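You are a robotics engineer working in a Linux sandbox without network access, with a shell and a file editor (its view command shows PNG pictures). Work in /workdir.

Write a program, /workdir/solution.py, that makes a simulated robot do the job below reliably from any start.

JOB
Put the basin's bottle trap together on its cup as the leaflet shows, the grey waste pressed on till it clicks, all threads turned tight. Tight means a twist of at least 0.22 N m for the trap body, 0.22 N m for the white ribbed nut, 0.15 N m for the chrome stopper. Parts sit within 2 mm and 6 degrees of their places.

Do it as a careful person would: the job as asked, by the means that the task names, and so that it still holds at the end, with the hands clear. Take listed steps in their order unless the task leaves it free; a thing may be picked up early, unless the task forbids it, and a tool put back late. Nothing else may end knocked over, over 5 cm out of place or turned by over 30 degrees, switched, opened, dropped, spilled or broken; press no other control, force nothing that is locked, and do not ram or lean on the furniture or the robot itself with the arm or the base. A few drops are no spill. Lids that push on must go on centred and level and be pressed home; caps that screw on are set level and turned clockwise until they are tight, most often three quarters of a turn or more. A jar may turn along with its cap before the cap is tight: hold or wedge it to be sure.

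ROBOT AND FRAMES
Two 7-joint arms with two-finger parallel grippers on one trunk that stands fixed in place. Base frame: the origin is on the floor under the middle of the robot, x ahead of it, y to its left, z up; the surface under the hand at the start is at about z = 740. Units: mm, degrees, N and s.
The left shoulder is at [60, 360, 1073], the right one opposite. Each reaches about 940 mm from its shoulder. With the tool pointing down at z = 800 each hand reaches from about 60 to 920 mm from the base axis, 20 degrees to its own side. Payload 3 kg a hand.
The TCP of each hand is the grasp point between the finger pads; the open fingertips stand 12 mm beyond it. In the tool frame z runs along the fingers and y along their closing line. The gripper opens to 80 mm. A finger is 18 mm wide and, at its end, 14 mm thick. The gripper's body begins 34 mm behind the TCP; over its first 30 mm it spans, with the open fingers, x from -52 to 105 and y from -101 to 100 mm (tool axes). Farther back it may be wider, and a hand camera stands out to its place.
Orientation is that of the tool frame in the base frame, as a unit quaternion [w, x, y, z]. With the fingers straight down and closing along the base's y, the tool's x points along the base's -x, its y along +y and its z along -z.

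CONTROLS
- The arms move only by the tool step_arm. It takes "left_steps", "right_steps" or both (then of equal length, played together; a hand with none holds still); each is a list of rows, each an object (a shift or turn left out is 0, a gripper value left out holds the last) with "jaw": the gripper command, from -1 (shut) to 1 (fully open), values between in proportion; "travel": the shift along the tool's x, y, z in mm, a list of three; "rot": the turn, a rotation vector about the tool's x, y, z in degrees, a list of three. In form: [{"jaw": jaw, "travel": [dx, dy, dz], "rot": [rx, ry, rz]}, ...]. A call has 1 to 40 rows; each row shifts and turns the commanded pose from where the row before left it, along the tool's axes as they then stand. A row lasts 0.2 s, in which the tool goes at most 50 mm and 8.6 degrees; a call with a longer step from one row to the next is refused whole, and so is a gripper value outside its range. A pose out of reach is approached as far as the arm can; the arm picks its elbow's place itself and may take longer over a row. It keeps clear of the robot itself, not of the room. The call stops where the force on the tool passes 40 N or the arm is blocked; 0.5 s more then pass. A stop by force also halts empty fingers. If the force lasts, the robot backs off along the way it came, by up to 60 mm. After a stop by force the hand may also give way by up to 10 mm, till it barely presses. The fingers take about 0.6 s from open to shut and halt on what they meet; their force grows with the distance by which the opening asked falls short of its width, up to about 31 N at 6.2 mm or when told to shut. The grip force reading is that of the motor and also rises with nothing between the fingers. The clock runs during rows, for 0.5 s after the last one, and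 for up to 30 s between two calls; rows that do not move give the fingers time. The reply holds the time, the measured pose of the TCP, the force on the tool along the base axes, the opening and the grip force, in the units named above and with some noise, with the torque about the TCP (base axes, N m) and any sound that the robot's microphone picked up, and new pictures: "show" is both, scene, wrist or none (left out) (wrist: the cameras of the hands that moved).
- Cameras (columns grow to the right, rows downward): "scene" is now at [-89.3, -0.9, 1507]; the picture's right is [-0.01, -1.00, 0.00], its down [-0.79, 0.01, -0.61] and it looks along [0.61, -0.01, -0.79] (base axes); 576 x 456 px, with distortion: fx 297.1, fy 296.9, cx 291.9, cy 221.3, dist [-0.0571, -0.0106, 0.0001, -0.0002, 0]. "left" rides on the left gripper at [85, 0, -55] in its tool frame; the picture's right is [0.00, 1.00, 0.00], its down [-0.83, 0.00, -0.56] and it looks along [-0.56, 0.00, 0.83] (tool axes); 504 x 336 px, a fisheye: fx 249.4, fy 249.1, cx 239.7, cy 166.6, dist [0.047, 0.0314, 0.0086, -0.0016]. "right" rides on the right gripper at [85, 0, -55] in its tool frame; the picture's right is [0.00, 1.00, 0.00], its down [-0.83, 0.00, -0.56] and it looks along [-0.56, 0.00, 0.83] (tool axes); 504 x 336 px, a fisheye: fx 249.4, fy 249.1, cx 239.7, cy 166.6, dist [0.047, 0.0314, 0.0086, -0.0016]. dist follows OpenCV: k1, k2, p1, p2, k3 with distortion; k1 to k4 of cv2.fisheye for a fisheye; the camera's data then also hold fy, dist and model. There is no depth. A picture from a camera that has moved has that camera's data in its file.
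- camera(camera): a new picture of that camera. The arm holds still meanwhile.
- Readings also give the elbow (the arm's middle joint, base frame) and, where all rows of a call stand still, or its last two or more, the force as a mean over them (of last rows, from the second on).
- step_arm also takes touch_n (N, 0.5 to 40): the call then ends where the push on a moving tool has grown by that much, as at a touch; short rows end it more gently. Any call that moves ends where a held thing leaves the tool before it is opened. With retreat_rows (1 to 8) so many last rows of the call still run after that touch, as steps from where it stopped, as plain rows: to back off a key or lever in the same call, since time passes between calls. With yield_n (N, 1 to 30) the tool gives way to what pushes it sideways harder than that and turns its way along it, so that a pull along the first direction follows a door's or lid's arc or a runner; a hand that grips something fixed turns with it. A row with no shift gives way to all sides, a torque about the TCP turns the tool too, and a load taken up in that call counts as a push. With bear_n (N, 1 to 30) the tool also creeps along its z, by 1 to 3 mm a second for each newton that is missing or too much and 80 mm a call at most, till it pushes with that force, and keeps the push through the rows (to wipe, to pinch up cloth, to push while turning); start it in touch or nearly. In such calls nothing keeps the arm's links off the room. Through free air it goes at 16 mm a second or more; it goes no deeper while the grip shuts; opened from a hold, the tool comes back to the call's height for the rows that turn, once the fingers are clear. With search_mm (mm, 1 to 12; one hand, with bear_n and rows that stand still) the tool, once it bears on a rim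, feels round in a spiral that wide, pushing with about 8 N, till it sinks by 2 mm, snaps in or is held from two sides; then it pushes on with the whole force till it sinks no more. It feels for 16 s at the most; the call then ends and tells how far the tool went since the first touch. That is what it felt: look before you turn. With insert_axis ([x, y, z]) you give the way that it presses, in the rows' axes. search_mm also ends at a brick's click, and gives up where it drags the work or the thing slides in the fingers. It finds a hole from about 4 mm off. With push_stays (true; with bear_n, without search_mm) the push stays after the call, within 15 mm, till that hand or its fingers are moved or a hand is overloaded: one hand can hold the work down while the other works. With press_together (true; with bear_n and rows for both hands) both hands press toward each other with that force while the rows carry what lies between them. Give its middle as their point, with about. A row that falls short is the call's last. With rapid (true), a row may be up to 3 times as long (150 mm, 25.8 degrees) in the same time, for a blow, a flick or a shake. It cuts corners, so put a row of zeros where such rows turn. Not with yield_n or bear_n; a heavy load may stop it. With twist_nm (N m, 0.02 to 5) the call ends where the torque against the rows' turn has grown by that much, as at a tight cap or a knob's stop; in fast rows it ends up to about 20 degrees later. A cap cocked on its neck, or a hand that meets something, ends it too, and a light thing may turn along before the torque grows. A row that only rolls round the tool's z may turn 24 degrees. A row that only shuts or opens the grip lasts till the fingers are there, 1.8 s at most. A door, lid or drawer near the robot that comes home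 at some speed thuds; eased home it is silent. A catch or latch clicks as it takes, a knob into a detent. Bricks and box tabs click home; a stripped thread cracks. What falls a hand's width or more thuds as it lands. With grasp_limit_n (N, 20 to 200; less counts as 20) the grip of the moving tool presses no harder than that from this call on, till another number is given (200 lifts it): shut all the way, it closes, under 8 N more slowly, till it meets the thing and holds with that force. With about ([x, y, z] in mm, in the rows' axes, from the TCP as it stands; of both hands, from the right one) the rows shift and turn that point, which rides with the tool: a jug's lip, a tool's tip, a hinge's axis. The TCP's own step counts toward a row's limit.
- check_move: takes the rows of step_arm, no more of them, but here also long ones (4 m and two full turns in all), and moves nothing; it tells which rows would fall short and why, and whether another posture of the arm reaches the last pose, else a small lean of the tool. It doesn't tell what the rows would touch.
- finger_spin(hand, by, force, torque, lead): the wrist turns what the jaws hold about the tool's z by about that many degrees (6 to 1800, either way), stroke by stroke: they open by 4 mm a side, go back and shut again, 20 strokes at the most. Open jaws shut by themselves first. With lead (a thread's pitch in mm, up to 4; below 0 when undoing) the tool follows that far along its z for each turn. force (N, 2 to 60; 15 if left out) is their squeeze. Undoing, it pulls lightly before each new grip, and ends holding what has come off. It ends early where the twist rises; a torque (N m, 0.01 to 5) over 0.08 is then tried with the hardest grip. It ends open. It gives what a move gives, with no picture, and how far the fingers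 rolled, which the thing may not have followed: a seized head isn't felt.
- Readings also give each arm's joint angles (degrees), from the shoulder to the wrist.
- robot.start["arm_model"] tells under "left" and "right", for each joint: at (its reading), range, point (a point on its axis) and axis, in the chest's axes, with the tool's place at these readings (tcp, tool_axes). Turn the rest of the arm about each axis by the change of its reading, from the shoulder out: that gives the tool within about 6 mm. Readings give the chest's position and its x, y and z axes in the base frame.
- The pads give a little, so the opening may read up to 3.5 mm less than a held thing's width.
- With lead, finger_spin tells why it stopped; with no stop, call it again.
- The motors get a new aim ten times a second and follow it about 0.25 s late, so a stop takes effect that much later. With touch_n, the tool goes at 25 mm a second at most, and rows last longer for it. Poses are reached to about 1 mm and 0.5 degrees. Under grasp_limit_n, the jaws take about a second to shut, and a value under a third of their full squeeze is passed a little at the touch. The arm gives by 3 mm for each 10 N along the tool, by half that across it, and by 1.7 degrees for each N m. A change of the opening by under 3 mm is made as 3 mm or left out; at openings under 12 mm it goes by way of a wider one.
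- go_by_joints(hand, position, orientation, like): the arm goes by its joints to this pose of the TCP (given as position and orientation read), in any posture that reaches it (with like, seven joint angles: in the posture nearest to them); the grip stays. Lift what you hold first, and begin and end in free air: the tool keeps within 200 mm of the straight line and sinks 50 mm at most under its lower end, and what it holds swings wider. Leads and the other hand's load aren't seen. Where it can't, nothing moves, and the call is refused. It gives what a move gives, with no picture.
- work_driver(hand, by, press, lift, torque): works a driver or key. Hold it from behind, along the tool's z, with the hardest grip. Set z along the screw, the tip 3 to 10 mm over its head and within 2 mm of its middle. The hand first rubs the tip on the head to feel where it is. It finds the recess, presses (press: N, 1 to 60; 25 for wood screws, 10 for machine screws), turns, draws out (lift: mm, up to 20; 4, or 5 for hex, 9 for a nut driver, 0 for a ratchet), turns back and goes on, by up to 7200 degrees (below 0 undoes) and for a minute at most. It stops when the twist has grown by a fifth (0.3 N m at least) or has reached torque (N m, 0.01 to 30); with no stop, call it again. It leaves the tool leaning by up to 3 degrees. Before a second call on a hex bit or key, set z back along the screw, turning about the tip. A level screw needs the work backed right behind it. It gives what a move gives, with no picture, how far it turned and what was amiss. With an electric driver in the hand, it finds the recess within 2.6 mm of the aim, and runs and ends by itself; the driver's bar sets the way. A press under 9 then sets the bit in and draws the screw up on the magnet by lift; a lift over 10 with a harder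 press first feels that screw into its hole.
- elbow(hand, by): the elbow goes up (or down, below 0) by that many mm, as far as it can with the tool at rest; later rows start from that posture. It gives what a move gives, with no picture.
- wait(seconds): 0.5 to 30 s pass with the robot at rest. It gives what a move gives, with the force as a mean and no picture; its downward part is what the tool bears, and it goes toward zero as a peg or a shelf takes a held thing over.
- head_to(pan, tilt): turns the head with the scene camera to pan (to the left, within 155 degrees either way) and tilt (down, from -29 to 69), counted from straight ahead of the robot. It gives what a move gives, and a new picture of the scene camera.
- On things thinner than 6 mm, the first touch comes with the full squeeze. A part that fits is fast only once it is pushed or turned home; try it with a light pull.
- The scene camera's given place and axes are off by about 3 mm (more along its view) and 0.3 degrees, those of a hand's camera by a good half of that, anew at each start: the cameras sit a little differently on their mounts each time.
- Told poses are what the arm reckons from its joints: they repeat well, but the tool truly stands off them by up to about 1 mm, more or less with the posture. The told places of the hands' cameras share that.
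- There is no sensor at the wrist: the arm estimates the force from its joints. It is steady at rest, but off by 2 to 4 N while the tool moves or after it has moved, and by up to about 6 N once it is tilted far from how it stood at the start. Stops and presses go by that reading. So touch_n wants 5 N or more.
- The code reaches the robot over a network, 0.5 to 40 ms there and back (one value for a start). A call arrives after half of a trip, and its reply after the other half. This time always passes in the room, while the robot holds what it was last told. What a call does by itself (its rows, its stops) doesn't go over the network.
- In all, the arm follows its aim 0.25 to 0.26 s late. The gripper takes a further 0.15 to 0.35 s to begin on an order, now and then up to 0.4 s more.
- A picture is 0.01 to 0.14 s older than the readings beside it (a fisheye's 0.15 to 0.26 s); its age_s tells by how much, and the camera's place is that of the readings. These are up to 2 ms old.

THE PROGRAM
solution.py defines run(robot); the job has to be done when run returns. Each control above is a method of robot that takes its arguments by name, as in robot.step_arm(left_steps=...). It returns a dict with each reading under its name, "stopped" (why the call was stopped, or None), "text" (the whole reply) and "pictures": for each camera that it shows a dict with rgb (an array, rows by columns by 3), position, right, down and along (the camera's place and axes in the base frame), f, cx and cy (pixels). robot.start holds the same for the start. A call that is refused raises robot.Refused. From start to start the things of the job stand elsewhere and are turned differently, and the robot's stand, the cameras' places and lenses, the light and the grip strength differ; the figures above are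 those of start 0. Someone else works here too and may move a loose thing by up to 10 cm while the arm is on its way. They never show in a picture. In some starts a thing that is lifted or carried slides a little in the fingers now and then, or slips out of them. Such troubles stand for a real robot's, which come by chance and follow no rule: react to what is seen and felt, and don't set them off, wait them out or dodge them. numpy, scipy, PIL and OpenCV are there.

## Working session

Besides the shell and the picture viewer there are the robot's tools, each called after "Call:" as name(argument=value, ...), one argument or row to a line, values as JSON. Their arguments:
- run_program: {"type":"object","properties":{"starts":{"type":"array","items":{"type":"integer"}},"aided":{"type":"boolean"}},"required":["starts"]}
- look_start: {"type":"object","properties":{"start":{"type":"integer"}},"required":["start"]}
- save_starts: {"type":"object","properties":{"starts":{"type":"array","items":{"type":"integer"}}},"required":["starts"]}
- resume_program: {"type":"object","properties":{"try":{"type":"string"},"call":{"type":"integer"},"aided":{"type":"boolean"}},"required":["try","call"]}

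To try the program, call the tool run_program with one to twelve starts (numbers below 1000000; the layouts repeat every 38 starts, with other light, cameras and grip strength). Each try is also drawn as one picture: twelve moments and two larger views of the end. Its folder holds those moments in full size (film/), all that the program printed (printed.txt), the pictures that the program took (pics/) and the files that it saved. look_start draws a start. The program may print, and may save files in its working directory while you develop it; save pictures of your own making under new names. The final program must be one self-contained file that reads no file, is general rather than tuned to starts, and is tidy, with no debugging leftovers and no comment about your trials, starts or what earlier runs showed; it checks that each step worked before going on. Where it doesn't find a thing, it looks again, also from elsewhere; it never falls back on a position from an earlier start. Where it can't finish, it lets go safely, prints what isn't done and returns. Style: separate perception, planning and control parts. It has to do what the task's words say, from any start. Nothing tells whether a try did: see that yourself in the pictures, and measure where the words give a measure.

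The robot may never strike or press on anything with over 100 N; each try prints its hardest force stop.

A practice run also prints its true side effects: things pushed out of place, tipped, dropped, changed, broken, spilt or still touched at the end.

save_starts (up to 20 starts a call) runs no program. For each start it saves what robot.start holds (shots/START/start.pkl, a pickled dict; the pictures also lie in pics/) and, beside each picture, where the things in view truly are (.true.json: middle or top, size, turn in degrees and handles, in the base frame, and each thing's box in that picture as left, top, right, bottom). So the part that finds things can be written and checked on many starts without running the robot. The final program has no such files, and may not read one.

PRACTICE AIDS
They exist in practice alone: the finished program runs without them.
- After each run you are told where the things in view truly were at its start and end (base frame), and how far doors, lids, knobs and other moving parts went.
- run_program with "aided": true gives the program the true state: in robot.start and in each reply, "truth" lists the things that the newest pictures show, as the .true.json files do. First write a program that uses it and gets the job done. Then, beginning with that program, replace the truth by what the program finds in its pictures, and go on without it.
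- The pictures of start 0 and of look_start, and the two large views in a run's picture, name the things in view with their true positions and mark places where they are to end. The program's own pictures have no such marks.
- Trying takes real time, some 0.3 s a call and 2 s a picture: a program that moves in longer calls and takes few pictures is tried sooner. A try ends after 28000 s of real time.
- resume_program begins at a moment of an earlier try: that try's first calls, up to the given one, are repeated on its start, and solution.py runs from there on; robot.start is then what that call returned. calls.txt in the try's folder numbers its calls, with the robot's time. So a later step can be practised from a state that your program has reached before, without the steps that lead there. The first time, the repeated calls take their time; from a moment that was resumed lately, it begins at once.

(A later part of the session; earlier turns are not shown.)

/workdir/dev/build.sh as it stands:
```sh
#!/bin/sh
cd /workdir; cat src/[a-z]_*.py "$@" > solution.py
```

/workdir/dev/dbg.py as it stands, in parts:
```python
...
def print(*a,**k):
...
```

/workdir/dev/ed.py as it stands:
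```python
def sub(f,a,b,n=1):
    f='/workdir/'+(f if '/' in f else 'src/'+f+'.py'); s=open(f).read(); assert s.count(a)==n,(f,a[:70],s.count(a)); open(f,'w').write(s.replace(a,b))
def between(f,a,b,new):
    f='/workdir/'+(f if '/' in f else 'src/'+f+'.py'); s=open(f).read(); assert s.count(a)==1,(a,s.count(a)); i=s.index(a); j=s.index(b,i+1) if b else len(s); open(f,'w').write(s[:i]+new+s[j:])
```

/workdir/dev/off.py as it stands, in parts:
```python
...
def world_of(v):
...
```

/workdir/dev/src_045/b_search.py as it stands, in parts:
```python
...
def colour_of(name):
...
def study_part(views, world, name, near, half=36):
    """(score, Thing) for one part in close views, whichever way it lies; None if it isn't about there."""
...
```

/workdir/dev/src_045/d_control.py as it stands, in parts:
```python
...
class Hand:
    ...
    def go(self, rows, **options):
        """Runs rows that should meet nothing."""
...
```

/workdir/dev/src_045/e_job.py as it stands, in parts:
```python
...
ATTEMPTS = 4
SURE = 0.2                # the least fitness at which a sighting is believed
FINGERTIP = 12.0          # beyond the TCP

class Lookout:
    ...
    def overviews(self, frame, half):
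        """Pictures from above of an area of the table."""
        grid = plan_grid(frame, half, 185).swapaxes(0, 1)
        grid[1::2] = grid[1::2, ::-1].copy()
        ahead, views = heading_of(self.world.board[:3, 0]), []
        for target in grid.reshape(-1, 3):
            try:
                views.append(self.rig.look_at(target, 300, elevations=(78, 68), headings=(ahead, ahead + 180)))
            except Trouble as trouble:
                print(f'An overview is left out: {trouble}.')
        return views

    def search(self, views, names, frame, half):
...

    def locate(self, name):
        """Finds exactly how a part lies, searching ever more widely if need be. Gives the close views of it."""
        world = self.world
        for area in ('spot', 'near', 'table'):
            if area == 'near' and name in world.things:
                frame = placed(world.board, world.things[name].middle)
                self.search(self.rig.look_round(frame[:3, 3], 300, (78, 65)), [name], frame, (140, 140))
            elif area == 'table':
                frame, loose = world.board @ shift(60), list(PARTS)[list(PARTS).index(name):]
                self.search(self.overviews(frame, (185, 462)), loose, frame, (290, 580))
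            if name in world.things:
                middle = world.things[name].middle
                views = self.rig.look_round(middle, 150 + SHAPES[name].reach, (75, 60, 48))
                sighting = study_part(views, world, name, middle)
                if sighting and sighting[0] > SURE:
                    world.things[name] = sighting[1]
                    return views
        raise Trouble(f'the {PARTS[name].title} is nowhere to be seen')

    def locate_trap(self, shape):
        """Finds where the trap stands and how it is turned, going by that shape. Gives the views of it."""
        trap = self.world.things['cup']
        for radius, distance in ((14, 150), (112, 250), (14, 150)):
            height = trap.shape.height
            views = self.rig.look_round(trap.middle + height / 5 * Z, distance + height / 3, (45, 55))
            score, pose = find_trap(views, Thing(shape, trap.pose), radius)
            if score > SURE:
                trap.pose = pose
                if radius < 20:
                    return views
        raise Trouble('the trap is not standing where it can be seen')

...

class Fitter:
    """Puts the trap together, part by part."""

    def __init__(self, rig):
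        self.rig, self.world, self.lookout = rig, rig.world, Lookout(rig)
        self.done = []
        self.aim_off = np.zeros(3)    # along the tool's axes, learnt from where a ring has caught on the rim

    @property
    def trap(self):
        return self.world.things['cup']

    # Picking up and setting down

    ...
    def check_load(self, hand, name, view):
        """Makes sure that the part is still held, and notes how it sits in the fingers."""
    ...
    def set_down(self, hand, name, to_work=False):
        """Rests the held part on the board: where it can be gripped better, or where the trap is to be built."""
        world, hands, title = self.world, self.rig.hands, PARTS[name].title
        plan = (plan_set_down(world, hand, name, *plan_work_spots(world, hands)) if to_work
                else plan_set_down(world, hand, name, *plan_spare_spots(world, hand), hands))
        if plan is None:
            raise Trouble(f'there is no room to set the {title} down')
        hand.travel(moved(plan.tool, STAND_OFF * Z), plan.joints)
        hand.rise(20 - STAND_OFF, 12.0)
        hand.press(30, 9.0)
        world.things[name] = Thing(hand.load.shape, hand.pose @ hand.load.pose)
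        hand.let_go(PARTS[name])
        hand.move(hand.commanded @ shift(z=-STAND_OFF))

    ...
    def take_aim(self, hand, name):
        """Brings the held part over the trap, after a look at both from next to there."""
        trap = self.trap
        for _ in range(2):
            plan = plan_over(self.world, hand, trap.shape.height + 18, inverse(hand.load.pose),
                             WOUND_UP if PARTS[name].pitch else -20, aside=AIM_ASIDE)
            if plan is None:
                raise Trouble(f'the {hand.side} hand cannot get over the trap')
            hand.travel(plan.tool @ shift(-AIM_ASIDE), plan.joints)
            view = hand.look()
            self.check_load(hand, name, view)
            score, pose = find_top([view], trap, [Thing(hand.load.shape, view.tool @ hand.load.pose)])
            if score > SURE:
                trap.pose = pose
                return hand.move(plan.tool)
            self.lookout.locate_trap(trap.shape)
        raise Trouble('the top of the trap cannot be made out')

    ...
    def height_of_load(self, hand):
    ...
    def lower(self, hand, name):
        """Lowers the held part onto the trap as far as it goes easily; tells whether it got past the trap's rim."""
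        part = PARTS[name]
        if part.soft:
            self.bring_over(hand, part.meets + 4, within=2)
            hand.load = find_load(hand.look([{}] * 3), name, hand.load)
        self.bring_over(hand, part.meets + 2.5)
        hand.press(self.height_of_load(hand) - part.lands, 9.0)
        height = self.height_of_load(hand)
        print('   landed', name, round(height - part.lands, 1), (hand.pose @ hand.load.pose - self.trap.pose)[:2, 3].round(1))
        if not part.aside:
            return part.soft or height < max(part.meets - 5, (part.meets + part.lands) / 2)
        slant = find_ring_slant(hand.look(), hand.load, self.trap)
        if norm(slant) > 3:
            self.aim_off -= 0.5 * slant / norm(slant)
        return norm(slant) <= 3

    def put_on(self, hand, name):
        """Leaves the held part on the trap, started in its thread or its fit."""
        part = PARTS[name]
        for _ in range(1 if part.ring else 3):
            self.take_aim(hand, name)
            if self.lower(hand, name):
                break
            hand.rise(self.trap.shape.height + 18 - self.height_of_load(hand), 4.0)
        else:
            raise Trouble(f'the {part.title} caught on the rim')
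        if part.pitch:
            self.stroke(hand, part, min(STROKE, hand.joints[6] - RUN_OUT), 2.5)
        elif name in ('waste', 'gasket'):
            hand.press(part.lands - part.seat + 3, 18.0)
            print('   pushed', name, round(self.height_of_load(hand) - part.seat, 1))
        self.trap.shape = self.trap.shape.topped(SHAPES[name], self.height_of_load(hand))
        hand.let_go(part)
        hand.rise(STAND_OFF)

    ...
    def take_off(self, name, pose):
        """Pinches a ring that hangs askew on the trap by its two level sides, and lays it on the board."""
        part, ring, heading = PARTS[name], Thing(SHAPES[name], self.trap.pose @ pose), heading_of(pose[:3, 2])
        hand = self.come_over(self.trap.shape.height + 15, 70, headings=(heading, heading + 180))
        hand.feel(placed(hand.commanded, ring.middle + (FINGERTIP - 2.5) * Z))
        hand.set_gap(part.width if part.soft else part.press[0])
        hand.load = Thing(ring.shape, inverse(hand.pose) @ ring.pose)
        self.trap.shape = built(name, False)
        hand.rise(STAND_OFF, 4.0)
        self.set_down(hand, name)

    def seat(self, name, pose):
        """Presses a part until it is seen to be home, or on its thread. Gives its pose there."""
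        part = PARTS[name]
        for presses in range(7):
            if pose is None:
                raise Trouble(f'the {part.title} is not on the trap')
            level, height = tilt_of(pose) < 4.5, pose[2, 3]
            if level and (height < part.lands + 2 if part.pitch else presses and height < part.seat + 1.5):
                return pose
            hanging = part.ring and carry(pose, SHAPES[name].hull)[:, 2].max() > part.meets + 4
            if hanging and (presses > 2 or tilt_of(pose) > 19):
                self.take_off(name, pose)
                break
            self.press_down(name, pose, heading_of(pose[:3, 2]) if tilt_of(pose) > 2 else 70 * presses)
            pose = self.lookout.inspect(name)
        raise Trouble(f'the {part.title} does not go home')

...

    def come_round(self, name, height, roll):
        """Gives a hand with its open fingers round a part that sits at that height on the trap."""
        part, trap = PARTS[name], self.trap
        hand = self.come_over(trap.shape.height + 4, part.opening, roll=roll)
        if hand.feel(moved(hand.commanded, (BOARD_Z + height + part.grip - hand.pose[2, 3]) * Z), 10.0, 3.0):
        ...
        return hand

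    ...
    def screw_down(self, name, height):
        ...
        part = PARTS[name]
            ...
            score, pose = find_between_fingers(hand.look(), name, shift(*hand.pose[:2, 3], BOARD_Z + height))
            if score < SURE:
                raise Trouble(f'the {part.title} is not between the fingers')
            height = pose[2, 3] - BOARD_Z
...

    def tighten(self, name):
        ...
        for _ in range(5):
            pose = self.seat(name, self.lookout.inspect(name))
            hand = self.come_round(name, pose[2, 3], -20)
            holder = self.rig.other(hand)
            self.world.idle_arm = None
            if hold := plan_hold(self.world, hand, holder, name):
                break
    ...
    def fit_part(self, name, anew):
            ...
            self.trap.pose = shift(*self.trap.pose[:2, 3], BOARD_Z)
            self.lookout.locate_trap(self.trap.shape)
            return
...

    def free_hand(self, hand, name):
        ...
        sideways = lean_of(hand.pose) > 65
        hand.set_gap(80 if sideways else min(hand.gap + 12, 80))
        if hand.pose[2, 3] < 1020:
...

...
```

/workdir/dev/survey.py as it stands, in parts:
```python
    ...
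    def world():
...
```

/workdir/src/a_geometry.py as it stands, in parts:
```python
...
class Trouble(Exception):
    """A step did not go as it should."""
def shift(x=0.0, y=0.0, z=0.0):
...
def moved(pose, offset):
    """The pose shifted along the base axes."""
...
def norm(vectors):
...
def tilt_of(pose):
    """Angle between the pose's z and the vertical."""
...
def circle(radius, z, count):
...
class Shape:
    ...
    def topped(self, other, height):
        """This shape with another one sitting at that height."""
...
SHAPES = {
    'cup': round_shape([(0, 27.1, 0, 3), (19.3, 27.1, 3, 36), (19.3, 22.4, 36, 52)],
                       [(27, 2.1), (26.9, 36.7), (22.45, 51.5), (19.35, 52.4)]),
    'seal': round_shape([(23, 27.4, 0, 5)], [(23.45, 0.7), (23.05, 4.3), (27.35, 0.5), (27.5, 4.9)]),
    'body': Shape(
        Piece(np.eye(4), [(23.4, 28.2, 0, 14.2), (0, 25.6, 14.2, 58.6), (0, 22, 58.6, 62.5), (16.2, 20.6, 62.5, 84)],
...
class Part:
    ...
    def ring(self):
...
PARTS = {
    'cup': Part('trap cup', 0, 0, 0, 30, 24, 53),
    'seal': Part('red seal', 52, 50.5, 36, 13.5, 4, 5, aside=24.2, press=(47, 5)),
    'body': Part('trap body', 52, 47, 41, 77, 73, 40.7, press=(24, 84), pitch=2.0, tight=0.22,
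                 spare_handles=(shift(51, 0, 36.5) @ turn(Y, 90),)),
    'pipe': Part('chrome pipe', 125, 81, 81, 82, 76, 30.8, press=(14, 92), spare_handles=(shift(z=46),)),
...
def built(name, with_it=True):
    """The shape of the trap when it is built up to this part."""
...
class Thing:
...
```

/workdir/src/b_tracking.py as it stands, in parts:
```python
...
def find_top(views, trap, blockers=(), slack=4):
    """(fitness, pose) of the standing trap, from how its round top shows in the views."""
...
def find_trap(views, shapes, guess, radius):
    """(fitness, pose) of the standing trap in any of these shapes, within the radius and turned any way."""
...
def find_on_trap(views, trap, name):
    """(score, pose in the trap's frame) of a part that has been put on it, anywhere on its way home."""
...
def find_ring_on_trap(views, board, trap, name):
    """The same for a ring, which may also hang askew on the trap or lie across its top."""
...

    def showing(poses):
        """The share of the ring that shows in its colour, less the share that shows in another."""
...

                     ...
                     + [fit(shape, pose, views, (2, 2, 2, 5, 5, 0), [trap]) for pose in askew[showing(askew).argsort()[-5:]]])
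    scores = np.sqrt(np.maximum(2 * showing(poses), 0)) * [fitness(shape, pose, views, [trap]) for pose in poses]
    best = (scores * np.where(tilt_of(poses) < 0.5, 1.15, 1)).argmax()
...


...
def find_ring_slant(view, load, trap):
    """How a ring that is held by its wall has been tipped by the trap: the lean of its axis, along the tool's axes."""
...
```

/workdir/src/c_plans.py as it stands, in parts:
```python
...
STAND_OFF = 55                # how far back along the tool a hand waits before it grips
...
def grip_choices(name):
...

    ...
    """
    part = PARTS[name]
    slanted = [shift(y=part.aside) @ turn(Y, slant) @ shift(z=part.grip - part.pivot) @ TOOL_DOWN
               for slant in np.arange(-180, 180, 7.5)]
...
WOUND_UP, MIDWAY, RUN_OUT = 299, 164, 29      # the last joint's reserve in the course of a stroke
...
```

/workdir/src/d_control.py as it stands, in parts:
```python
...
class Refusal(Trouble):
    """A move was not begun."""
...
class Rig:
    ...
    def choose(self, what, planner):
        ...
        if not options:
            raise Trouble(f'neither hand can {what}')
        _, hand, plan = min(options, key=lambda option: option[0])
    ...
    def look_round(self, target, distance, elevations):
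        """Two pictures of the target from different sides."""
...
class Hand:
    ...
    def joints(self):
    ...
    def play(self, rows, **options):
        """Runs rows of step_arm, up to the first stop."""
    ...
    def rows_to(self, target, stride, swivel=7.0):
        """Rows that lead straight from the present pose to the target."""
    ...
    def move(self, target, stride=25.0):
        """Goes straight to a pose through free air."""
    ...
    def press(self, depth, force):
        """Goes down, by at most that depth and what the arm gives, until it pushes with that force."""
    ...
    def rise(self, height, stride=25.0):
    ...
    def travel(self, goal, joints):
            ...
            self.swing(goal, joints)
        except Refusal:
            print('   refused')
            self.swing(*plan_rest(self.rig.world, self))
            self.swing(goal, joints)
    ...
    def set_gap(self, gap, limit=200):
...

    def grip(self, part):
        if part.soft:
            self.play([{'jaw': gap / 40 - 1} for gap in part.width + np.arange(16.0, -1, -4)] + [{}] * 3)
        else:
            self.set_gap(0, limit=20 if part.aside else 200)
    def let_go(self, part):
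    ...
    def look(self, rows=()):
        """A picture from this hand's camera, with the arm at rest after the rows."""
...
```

View /workdir/v.png

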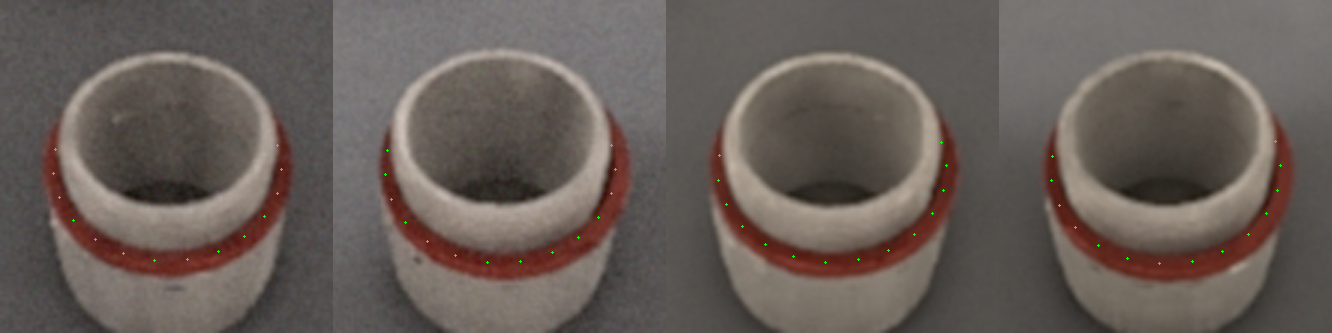

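```bash
cd /workdir && export OMP_NUM_THREADS=1 OPENBLAS_NUM_THREADS=1 && PYTHONPATH=dev python - <<'E'
from ed import sub,between
sub('b_tracking',"circle(np.mean(shape.pieces[0].tubes[0][:2]), shape.height - 0.7, 24)","circle(shape.hull[:, 0].max() - 1.4, shape.height - 1.2, 24)")
sub('b_tracking',"[colour_of(name)] for view in views]","[colour_of(name)] ** 0.35 for view in views]     # thin things look paler")
E
python dev/t_inspect.py 045_start12 045_start19 > /tmp/o1 & python dev/t_inspect.py 045_start18 045_start7 045_start31 > /tmp/o2; wait; cat /tmp/o1 /tmp/o2 | grep -E "cup|seal|pipe|washer|waste|gasket"
```

```text
  cup 0.5s: 42 68/58/0 z-0.9(0) t2(0); 
  seal 0.8s: 71 70/111/15 z14.3(14) t0(0); 82 66/110/19 z10.6(11) t0(0); 93 70/53/17 z-0.0(0) t0(0); 109 68/69/22 z-0.3(0) t0(0); 123 74/51/18 z0.5(0) t0(0); 143 66/73/21 z-0.6(0) t0(0); 157 66/51/18 z-0.1(0) t0(0); 171 67/72/20 z-0.4(0) t0(0); 177 68/70/19 z-0.7(0) t0(0); 195 72/51/19 z0.5(0) t0(0); 209 68/70/18 z-0.5(0) t0(0); 223 70/49/17 z-0.0(0) t0(0); 233 69/49/19 z-0.4(0) t0(0); 251 67/70/21 z-0.6(0) t0(0); 265 66/46/20 z-0.3(0) t0(0); 271 68/49/18 z-0.1(0) t0(0); 285 70/71/20 z-0.5(0) t0(0); 299 70/50/22 z0.5(0) t0(0); 
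  pipe 1.2s: 434 59/76/0 z-0.6(0) t0(0); 447 58/74/0 z-0.2(0) t1(0); 
  washer 1.5s: 488 53/0/23 z28.1(-125) t0(0); 516 63/73/29 z-0.1(0) t0(0); 526 64/75/30 z-0.0(0) t0(0); 
  waste 1.6s: 756 56/68/0 z-0.5(0) t0(0); 773 57/68/0 z-0.5(0) t0(0); 
  gasket 2.0s: 791 54/38/34 z25.2(72) t30(17); 857 59/21/31 z24.7(-194) t30(0); 869 57/0/28 z19.6(-194) t0(0);
  cup 0.7s: 40 77/80/0 z-0.2(0) t0(0); 
  seal 0.8s: 68 65/96/13 z11.1(10) t30(29); 131 61/105/17 z11.0(10) t29(29); 189 61/108/17 z10.9(10) t30(29);
  cup 0.5s: 42 66/69/0 z-0.6(0) t0(0); 
  seal 0.8s: 76 67/110/16 z14.5(14) t0(1); 87 72/105/17 z11.0(11) t0(0); 98 75/63/16 z0.2(0) t0(0); 108 74/63/14 z0.1(0) t0(0); 120 74/59/17 z0.1(0) t0(0); 130 70/57/14 z-0.1(0) t0(0); 
  pipe 1.1s: 287 44/63/0 z-0.6(0) t2(0); 299 45/64/0 z-0.6(0) t2(0); 
  washer 1.4s: 342 48/55/27 z0.9(0) t0(0); 352 49/56/27 z0.6(0) t0(0); 
  waste 1.6s: 508 47/54/0 z0.2(0) t0(0); 520 56/63/0 z-0.3(0) t0(0); 
  gasket 2.2s: 553 50/81/24 z-0.0(0) t0(0); 565 61/96/27 z-0.2(0) t0(0); 
  cup 0.5s: 43 66/67/0 z-0.7(0) t1(0); 
  seal 0.7s: 69 68/101/15 z14.7(15) t0(0); 84 67/93/14 z10.9(11) t0(0); 95 69/64/20 z-0.1(0) t0(0); 105 65/53/14 z-0.3(0) t0(0); 115 69/64/12 z-0.1(0) t0(0); 125 64/66/18 z-0.5(0) t0(0); 
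  pipe 1.1s: 297 64/76/0 z-0.2(0) t1(0); 307 63/77/0 z-0.3(0) t1(0); 
  washer 1.4s: 344 69/82/26 z0.6(0) t0(0); 356 68/81/23 z0.3(0) t0(0); 
  cup 0.5s: 42 75/80/0 z-0.1(0) t0(0); 
  seal 0.8s: 68 72/109/14 z14.9(15) t0(0); 79 75/113/12 z11.4(11) t0(0); 94 72/48/11 z0.4(0) t0(0); 
  pipe 1.4s: 236 57/69/0 z-0.6(0) t1(0); 246 62/73/0 z-0.5(0) t1(0); 
  washer 1.7s: 277 61/0/21 z15.0(-125) t0(0); 283 61/0/22 z13.9(-125) t0(0); 289 59/0/21 z16.6(-125) t0(0);
```

```bash
cd /workdir && export OMP_NUM_THREADS=1 OPENBLAS_NUM_THREADS=1 && PYTHONPATH=dev python - <<'E'
from ed import sub,between
sub('b_tracking',"np.maximum(2 * showing(poses), 0)","np.maximum(showing(poses) / 0.4, 0)")
sub('d_control',"raise Trouble(f'neither hand can {what}')","raise Refusal(f'neither hand can {what}')")
sub('e_job',"SURE = 0.2                # the least fitness at which a sighting is believed\n","SEEN, CLEAR = 0.2, 0.35   # the least scores at which a loose part is believed, and the trap or a part on it\n")
sub('e_job','''            except Trouble as trouble:
                print(f'An overview is left out: {trouble}.')
''','''            except Refusal:
                continue
''')
sub('e_job','''    def locate(self, name):''','''    def close_views(self, target, distance, elevations):
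        """Pictures of a place from two sides; none if the hands can't get there."""
        try:
            return self.rig.look_round(target, distance, elevations)
        except Refusal:
            return []

    def locate(self, name):''')
sub('e_job',"self.search(self.rig.look_round(frame","self.search(self.close_views(frame")
sub('e_job',"""                views = self.rig.look_round(middle, 150 + SHAPES[name].reach, (75, 60, 48))
                sighting = study_part(views, world, name, middle)
""","""                views = (self.close_views(middle, 150 + SHAPES[name].reach, (75, 60, 48))
                         or self.close_views(middle, 240, (75, 60, 48, 38)))
                sighting = views and study_part(views, world, name, middle)
""")
between('e_job',"    def locate_trap(","class Fitter:",'''    def locate_trap(self, name):
        """Finds where the trap stands and how it is turned, with that part on it or not. Gives the views of it."""
        trap, below = self.world.things['cup'], built(name, False)
        shapes = [below, below.topped(SHAPES[name], PARTS[name].lands), built(name)]
        for radius, distance in ((14, 150), (112, 250), (14, 150)):
            height = trap.shape.height
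            views = self.rig.look_round(trap.middle + height / 5 * Z, distance + height / 3, (45, 55))
            score, pose = find_trap(views, shapes, trap.pose, radius)
            if score > (CLEAR if radius < 20 else SEEN):
                trap.pose = pose
                if radius < 20:
                    return views
        raise Trouble('the trap is not standing where it can be seen')

    def inspect(self, name):
        """The pose in which a part sits on the trap, in the trap's frame; None if it is not on it."""
        part, trap = PARTS[name], self.world.things['cup']
        views = self.locate_trap(name)
        trap.shape = built(name, False)
        score, pose = (find_ring_on_trap(views, self.world.board, trap, name) if part.ring
                       else find_on_trap(views, trap, name))
        print('   inspect', name, round(score, 2), (pose[:3, 3] - part.seat * Z).round(1), tilt_of(pose).round(1))
        if score < CLEAR:
            return None
        trap.shape = trap.shape.topped(SHAPES[name], pose[2, 3] if pose[2, 3] > part.seat + 2 else part.seat)
        self.world.things.pop(name, None)
        return pose


''')
sub('e_job',"""        hand.let_go(PARTS[name])
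        hand.move(hand.commanded @ shift(z=-STAND_OFF))""","""        hand.let_go(PARTS[name])
        hand.go(hand.rows_to(hand.commanded @ shift(z=-STAND_OFF), 15.0))""")
sub('e_job',"WOUND_UP if PARTS[name].pitch else -20,","WOUND_UP if PARTS[name].pitch else MIDWAY,")
sub('e_job',"""            if score > SURE:
                trap.pose = pose
                return hand.move(plan.tool)
            self.lookout.locate_trap(trap.shape)""","""            if score > CLEAR:
                trap.pose = pose
                return hand.move(plan.tool)
            self.lookout.locate_trap(name)""")
sub('e_job',"""        if not part.aside:
            return part.soft or height < max(part.meets - 5, (part.meets + part.lands) / 2)
        slant = find_ring_slant(hand.look(), hand.load, self.trap)
        if norm(slant) > 3:
            self.aim_off -= 0.5 * slant / norm(slant)
        return norm(slant) <= 3
""","""        if part.aside:
            slant = find_ring_slant(hand.look(), hand.load, self.trap)
            if norm(slant) > 3:
                self.aim_off -= 0.5 * slant / norm(slant)
            return norm(slant) <= 3
        if part.meets - part.lands < 4:       # too small a step to be felt
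            return True
        past_rim = max(part.meets - 5, (part.meets + part.lands) / 2)
        if self.height_of_load(hand) > past_rim:
            self.check_load(hand, name, hand.look())
        return self.height_of_load(hand) <= past_rim
""")
sub('e_job',"hand.joints[6] - RUN_OUT","hand.reserve - RUN_OUT")
sub('e_job',"""        part = PARTS[name]
        for _ in range(1 if part.ring else 3):""","""        part, self.rig.sounds = PARTS[name], ''
        for _ in range(1 if part.ring else 3):""")
sub('e_job',"""        hand.set_gap(part.width if part.soft else part.press[0])
""","""        hand.squash(ring.shape.hull[:, 0].max() * 2 - 14)
""")
sub('e_job',"""        hand.rise(STAND_OFF, 4.0)
        self.set_down(hand, name)
""","""        clear = moved(hand.commanded, STAND_OFF * Z)
        hand.play(hand.rows_to(clear, 3.0))       # this may stop where the ring comes free and goes limp
        hand.move(clear, 4.0)
        self.set_down(hand, name)
""")
sub('d_control','''            self.play([{'jaw': gap / 40 - 1} for gap in part.width + np.arange(16.0, -1, -4)] + [{}] * 3)
''','''            self.squash(part.width)
''')
sub('d_control','''    def grip(self, part):''','''    def squash(self, gap):
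        """Shuts to that gap so slowly that a rubber ring does not jump."""
        self.play([{'jaw': (gap + more) / 40 - 1} for more in range(16, -1, -4)] + [{}] * 3)

    def grip(self, part):''')
sub('e_job',"""            if level and (height < part.lands + 2 if part.pitch else presses and height < part.seat + 1.5):""",
"""            silent = name == 'waste' and not any(sound in self.rig.sounds for sound in ('snap', 'click'))
            if level and (height < part.lands + 2 if part.pitch else presses > 2 * silent and height < part.seat + 1.5):""")
sub('e_job',"def come_round(self, name, height, roll):","def come_round(self, name, height, reserve):")
sub('e_job',"part.opening, roll=roll)","part.opening, reserve=reserve)")
sub('e_job',"            if score < SURE:\n                raise Trouble(f'the {part.title} is not between","            if score < SEEN:\n                raise Trouble(f'the {part.title} is not between")
sub('e_job',"self.come_round(name, pose[2, 3], -20)","self.come_round(name, pose[2, 3], MIDWAY)")
sub('e_job',"            self.world.idle_arm = None\n","")
sub('e_job',"self.lookout.locate_trap(self.trap.shape)","self.lookout.locate_trap(name)")
sub('e_job',"""            self.seat(name, self.lookout.inspect(name))

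    def free_hand""","""            if self.seat(name, self.lookout.inspect(name))[2, 3] > PARTS[name].seat + 1.5:
                raise Trouble(f'the {PARTS[name].title} is tight before it is home')

    def free_hand""")
sub('e_job',"min(hand.gap + 12, 80))","min(max(hand.gap + 12, part.opening), 80))")
sub('e_job',"""        self.aim_off = np.zeros(3)
        for attempt in range(ATTEMPTS):
            try:
                if attempt:
""","""        self.aim_off = np.zeros(3)
        for attempt in range(ATTEMPTS):
            for hand in self.rig.hands:
                hand.setbacks = hand.setbacks + (not hand.parked) if attempt else 0
            try:
                if attempt:
""")
E
grep -n "SURE" src/*.py
cat > dev/t_top.py <<'E'
exec(open('dev/off.py').read())
for r in sys.argv[1:]:
    out=[]
    for v in views(r).values():
        if v.d['tag'].endswith('take_aim'):
            n=v.d['part']; t=world_of(v).things['cup']; B=[Thing(SHAPES[n],v.tool@v.d['load'])]; s,P=find_top([v],t,B)
            f=max(find_top([v],Thing(t.shape,moved(t.pose,o)),B)[0] for o in circle(45,0,6))
            out.append(f"{n} {s:.2f}/{f:.2f} {((P-t.pose)[:3,3]@v.tool[:3,:2]).round(1)}")
    print(r,*out)
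E
python dev/t_top.py 045_start0 045_start7 045_start12 045_start18 045_start31; sh dev/build.sh dev/dbg.py
```

```text
src/e_job.py:72:                if sighting and sighting[0] > SURE:
045_start0 seal 0.64/0.23 [0.  0.3] body 0.71/0.22 [0.  0.3] pipe 0.52/0.20 [ 0.1 -0.2]
045_start7 seal 0.59/0.18 [0.1 0.1] body 0.66/0.15 [-0.3  0.1] pipe 0.68/0.17 [ 0.6 -0.5] washer 0.71/0.14 [-0.2 -0. ] nut 0.76/0.18 [0.2 0.2]
045_start12 seal 0.64/0.18 [ 0.1 -0.1] body 0.68/0.21 [0.3 0.1] pipe 0.67/0.18 [-0.  -0.7] washer 0.69/0.19 [-0.4  0.7] washer 0.71/0.18 [-0.2  0. ] nut 0.73/0.20 [ 0.1 -0.1] waste 0.64/0.31 [ 0.6 -0.2]
045_start18 seal 0.72/0.11 [0.5 0.1] body 0.71/0.20 [ 0.3 -0.4] pipe 0.59/0.15 [-0.5 -0.3] washer 0.67/0.21 [-0.1 -0.5] nut 0.67/0.21 [0.3 0.8] waste 0.44/0.18 [ 1.  -0.2] gasket 0.59/0.17 [ 0.4 -0.6] strainer 0.65/0.21 [-0.3  0.3] stopper 0.56/0.14 [ 0.3 -0.3] stopper 0.15/0.24 [-0.9 -3.4] stopper 0.18/0.28 [-2.4 -1.5]
045_start31 seal 0.65/0.11 [-0.1 -0. ] body 0.67/0.15 [-0.9 -0.2] pipe 0.63/0.15 [0.9 0.4] washer 0.65/0.20 [0.4 0.1]
```

```bash
cd /workdir && sed -i 's/sighting\[0\] > SURE/sighting[0] > SEEN/' src/e_job.py && sh dev/build.sh dev/dbg.py && python -c "import ast;ast.parse(open('solution.py').read())" && cat > dev/names.py <<'E'
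import ast,builtins,sys,symtable
src=open('/workdir/solution.py').read(); top=symtable.symtable(src,'s','exec'); G={s.get_name() for s in top.get_symbols() if s.is_assigned() or s.is_imported()}|set(dir(builtins)); used=set()
def walk(t):
    for s in t.get_symbols():
        if s.is_global() and s.is_referenced():
            used.add(s.get_name())
            if s.get_name() not in G: print('undefined',s.get_name(),'in',t.get_name())
        elif t.get_type()=='function' and s.is_local() and not s.is_referenced() and not s.get_name().startswith('_') and s.get_name()!='self' and not any(s.get_name() in [x.get_name() for x in c.get_symbols()] for c in t.get_children()): print('unused local',s.get_name(),'in',t.get_name())
    for c in t.get_children(): walk(c)
walk(top); print('unused globals',sorted(G-used-set(dir(builtins))))
T=ast.parse(src); A={n.attr for n in ast.walk(T) if isinstance(n,ast.Attribute)}
print('unused methods',[f.name for c in T.body if isinstance(c,ast.ClassDef) for f in c.body if isinstance(f,ast.FunctionDef) and f.name not in A and f.name[0]!='_'])
E
python dev/names.py
```

```text
unused local .0 in genexpr
unused local cut in crown
unused local .0 in genexpr
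unused local .0 in genexpr
unused local .0 in genexpr
unused local .0 in genexpr
unused local .0 in genexpr
unused local clear in edge_maps
unused local .0 in genexpr
unused local colour in colour_maps
unused local rolls in rest_poses
unused local .0 in genexpr
unused local .0 in genexpr
unused local middle in sightings
unused local others in find_parts
unused local options in find_parts
unused local .0 in genexpr
unused local .0 in genexpr
unused local middle in study_part
unused local .0 in genexpr
unused local guess in find_trap
unused local .0 in genexpr
unused local .0 in genexpr
unused local board in find_ring_on_trap
unused local points in showing
unused local axes in arm_balls
unused local elbow in arm_balls
unused local wrist in arm_balls
unused local headings in plan_look
unused local slanted in grip_choices
unused local spots in elbow_room
unused local spots in plan_set_down
unused local resting in plan_set_down
unused local height in plan_over
unused local grip in plan_over
unused local shape in side_grips
unused local top in plan_hold
unused local .0 in genexpr
unused local gap in squash
unused local part in take_off
unused local .0 in genexpr
unused local n in lambda
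unused local v in lambda
unused local v in lambda
undefined STATE in _resume
unused local p in lambda
unused globals ['straight_grip']
unused methods []
```

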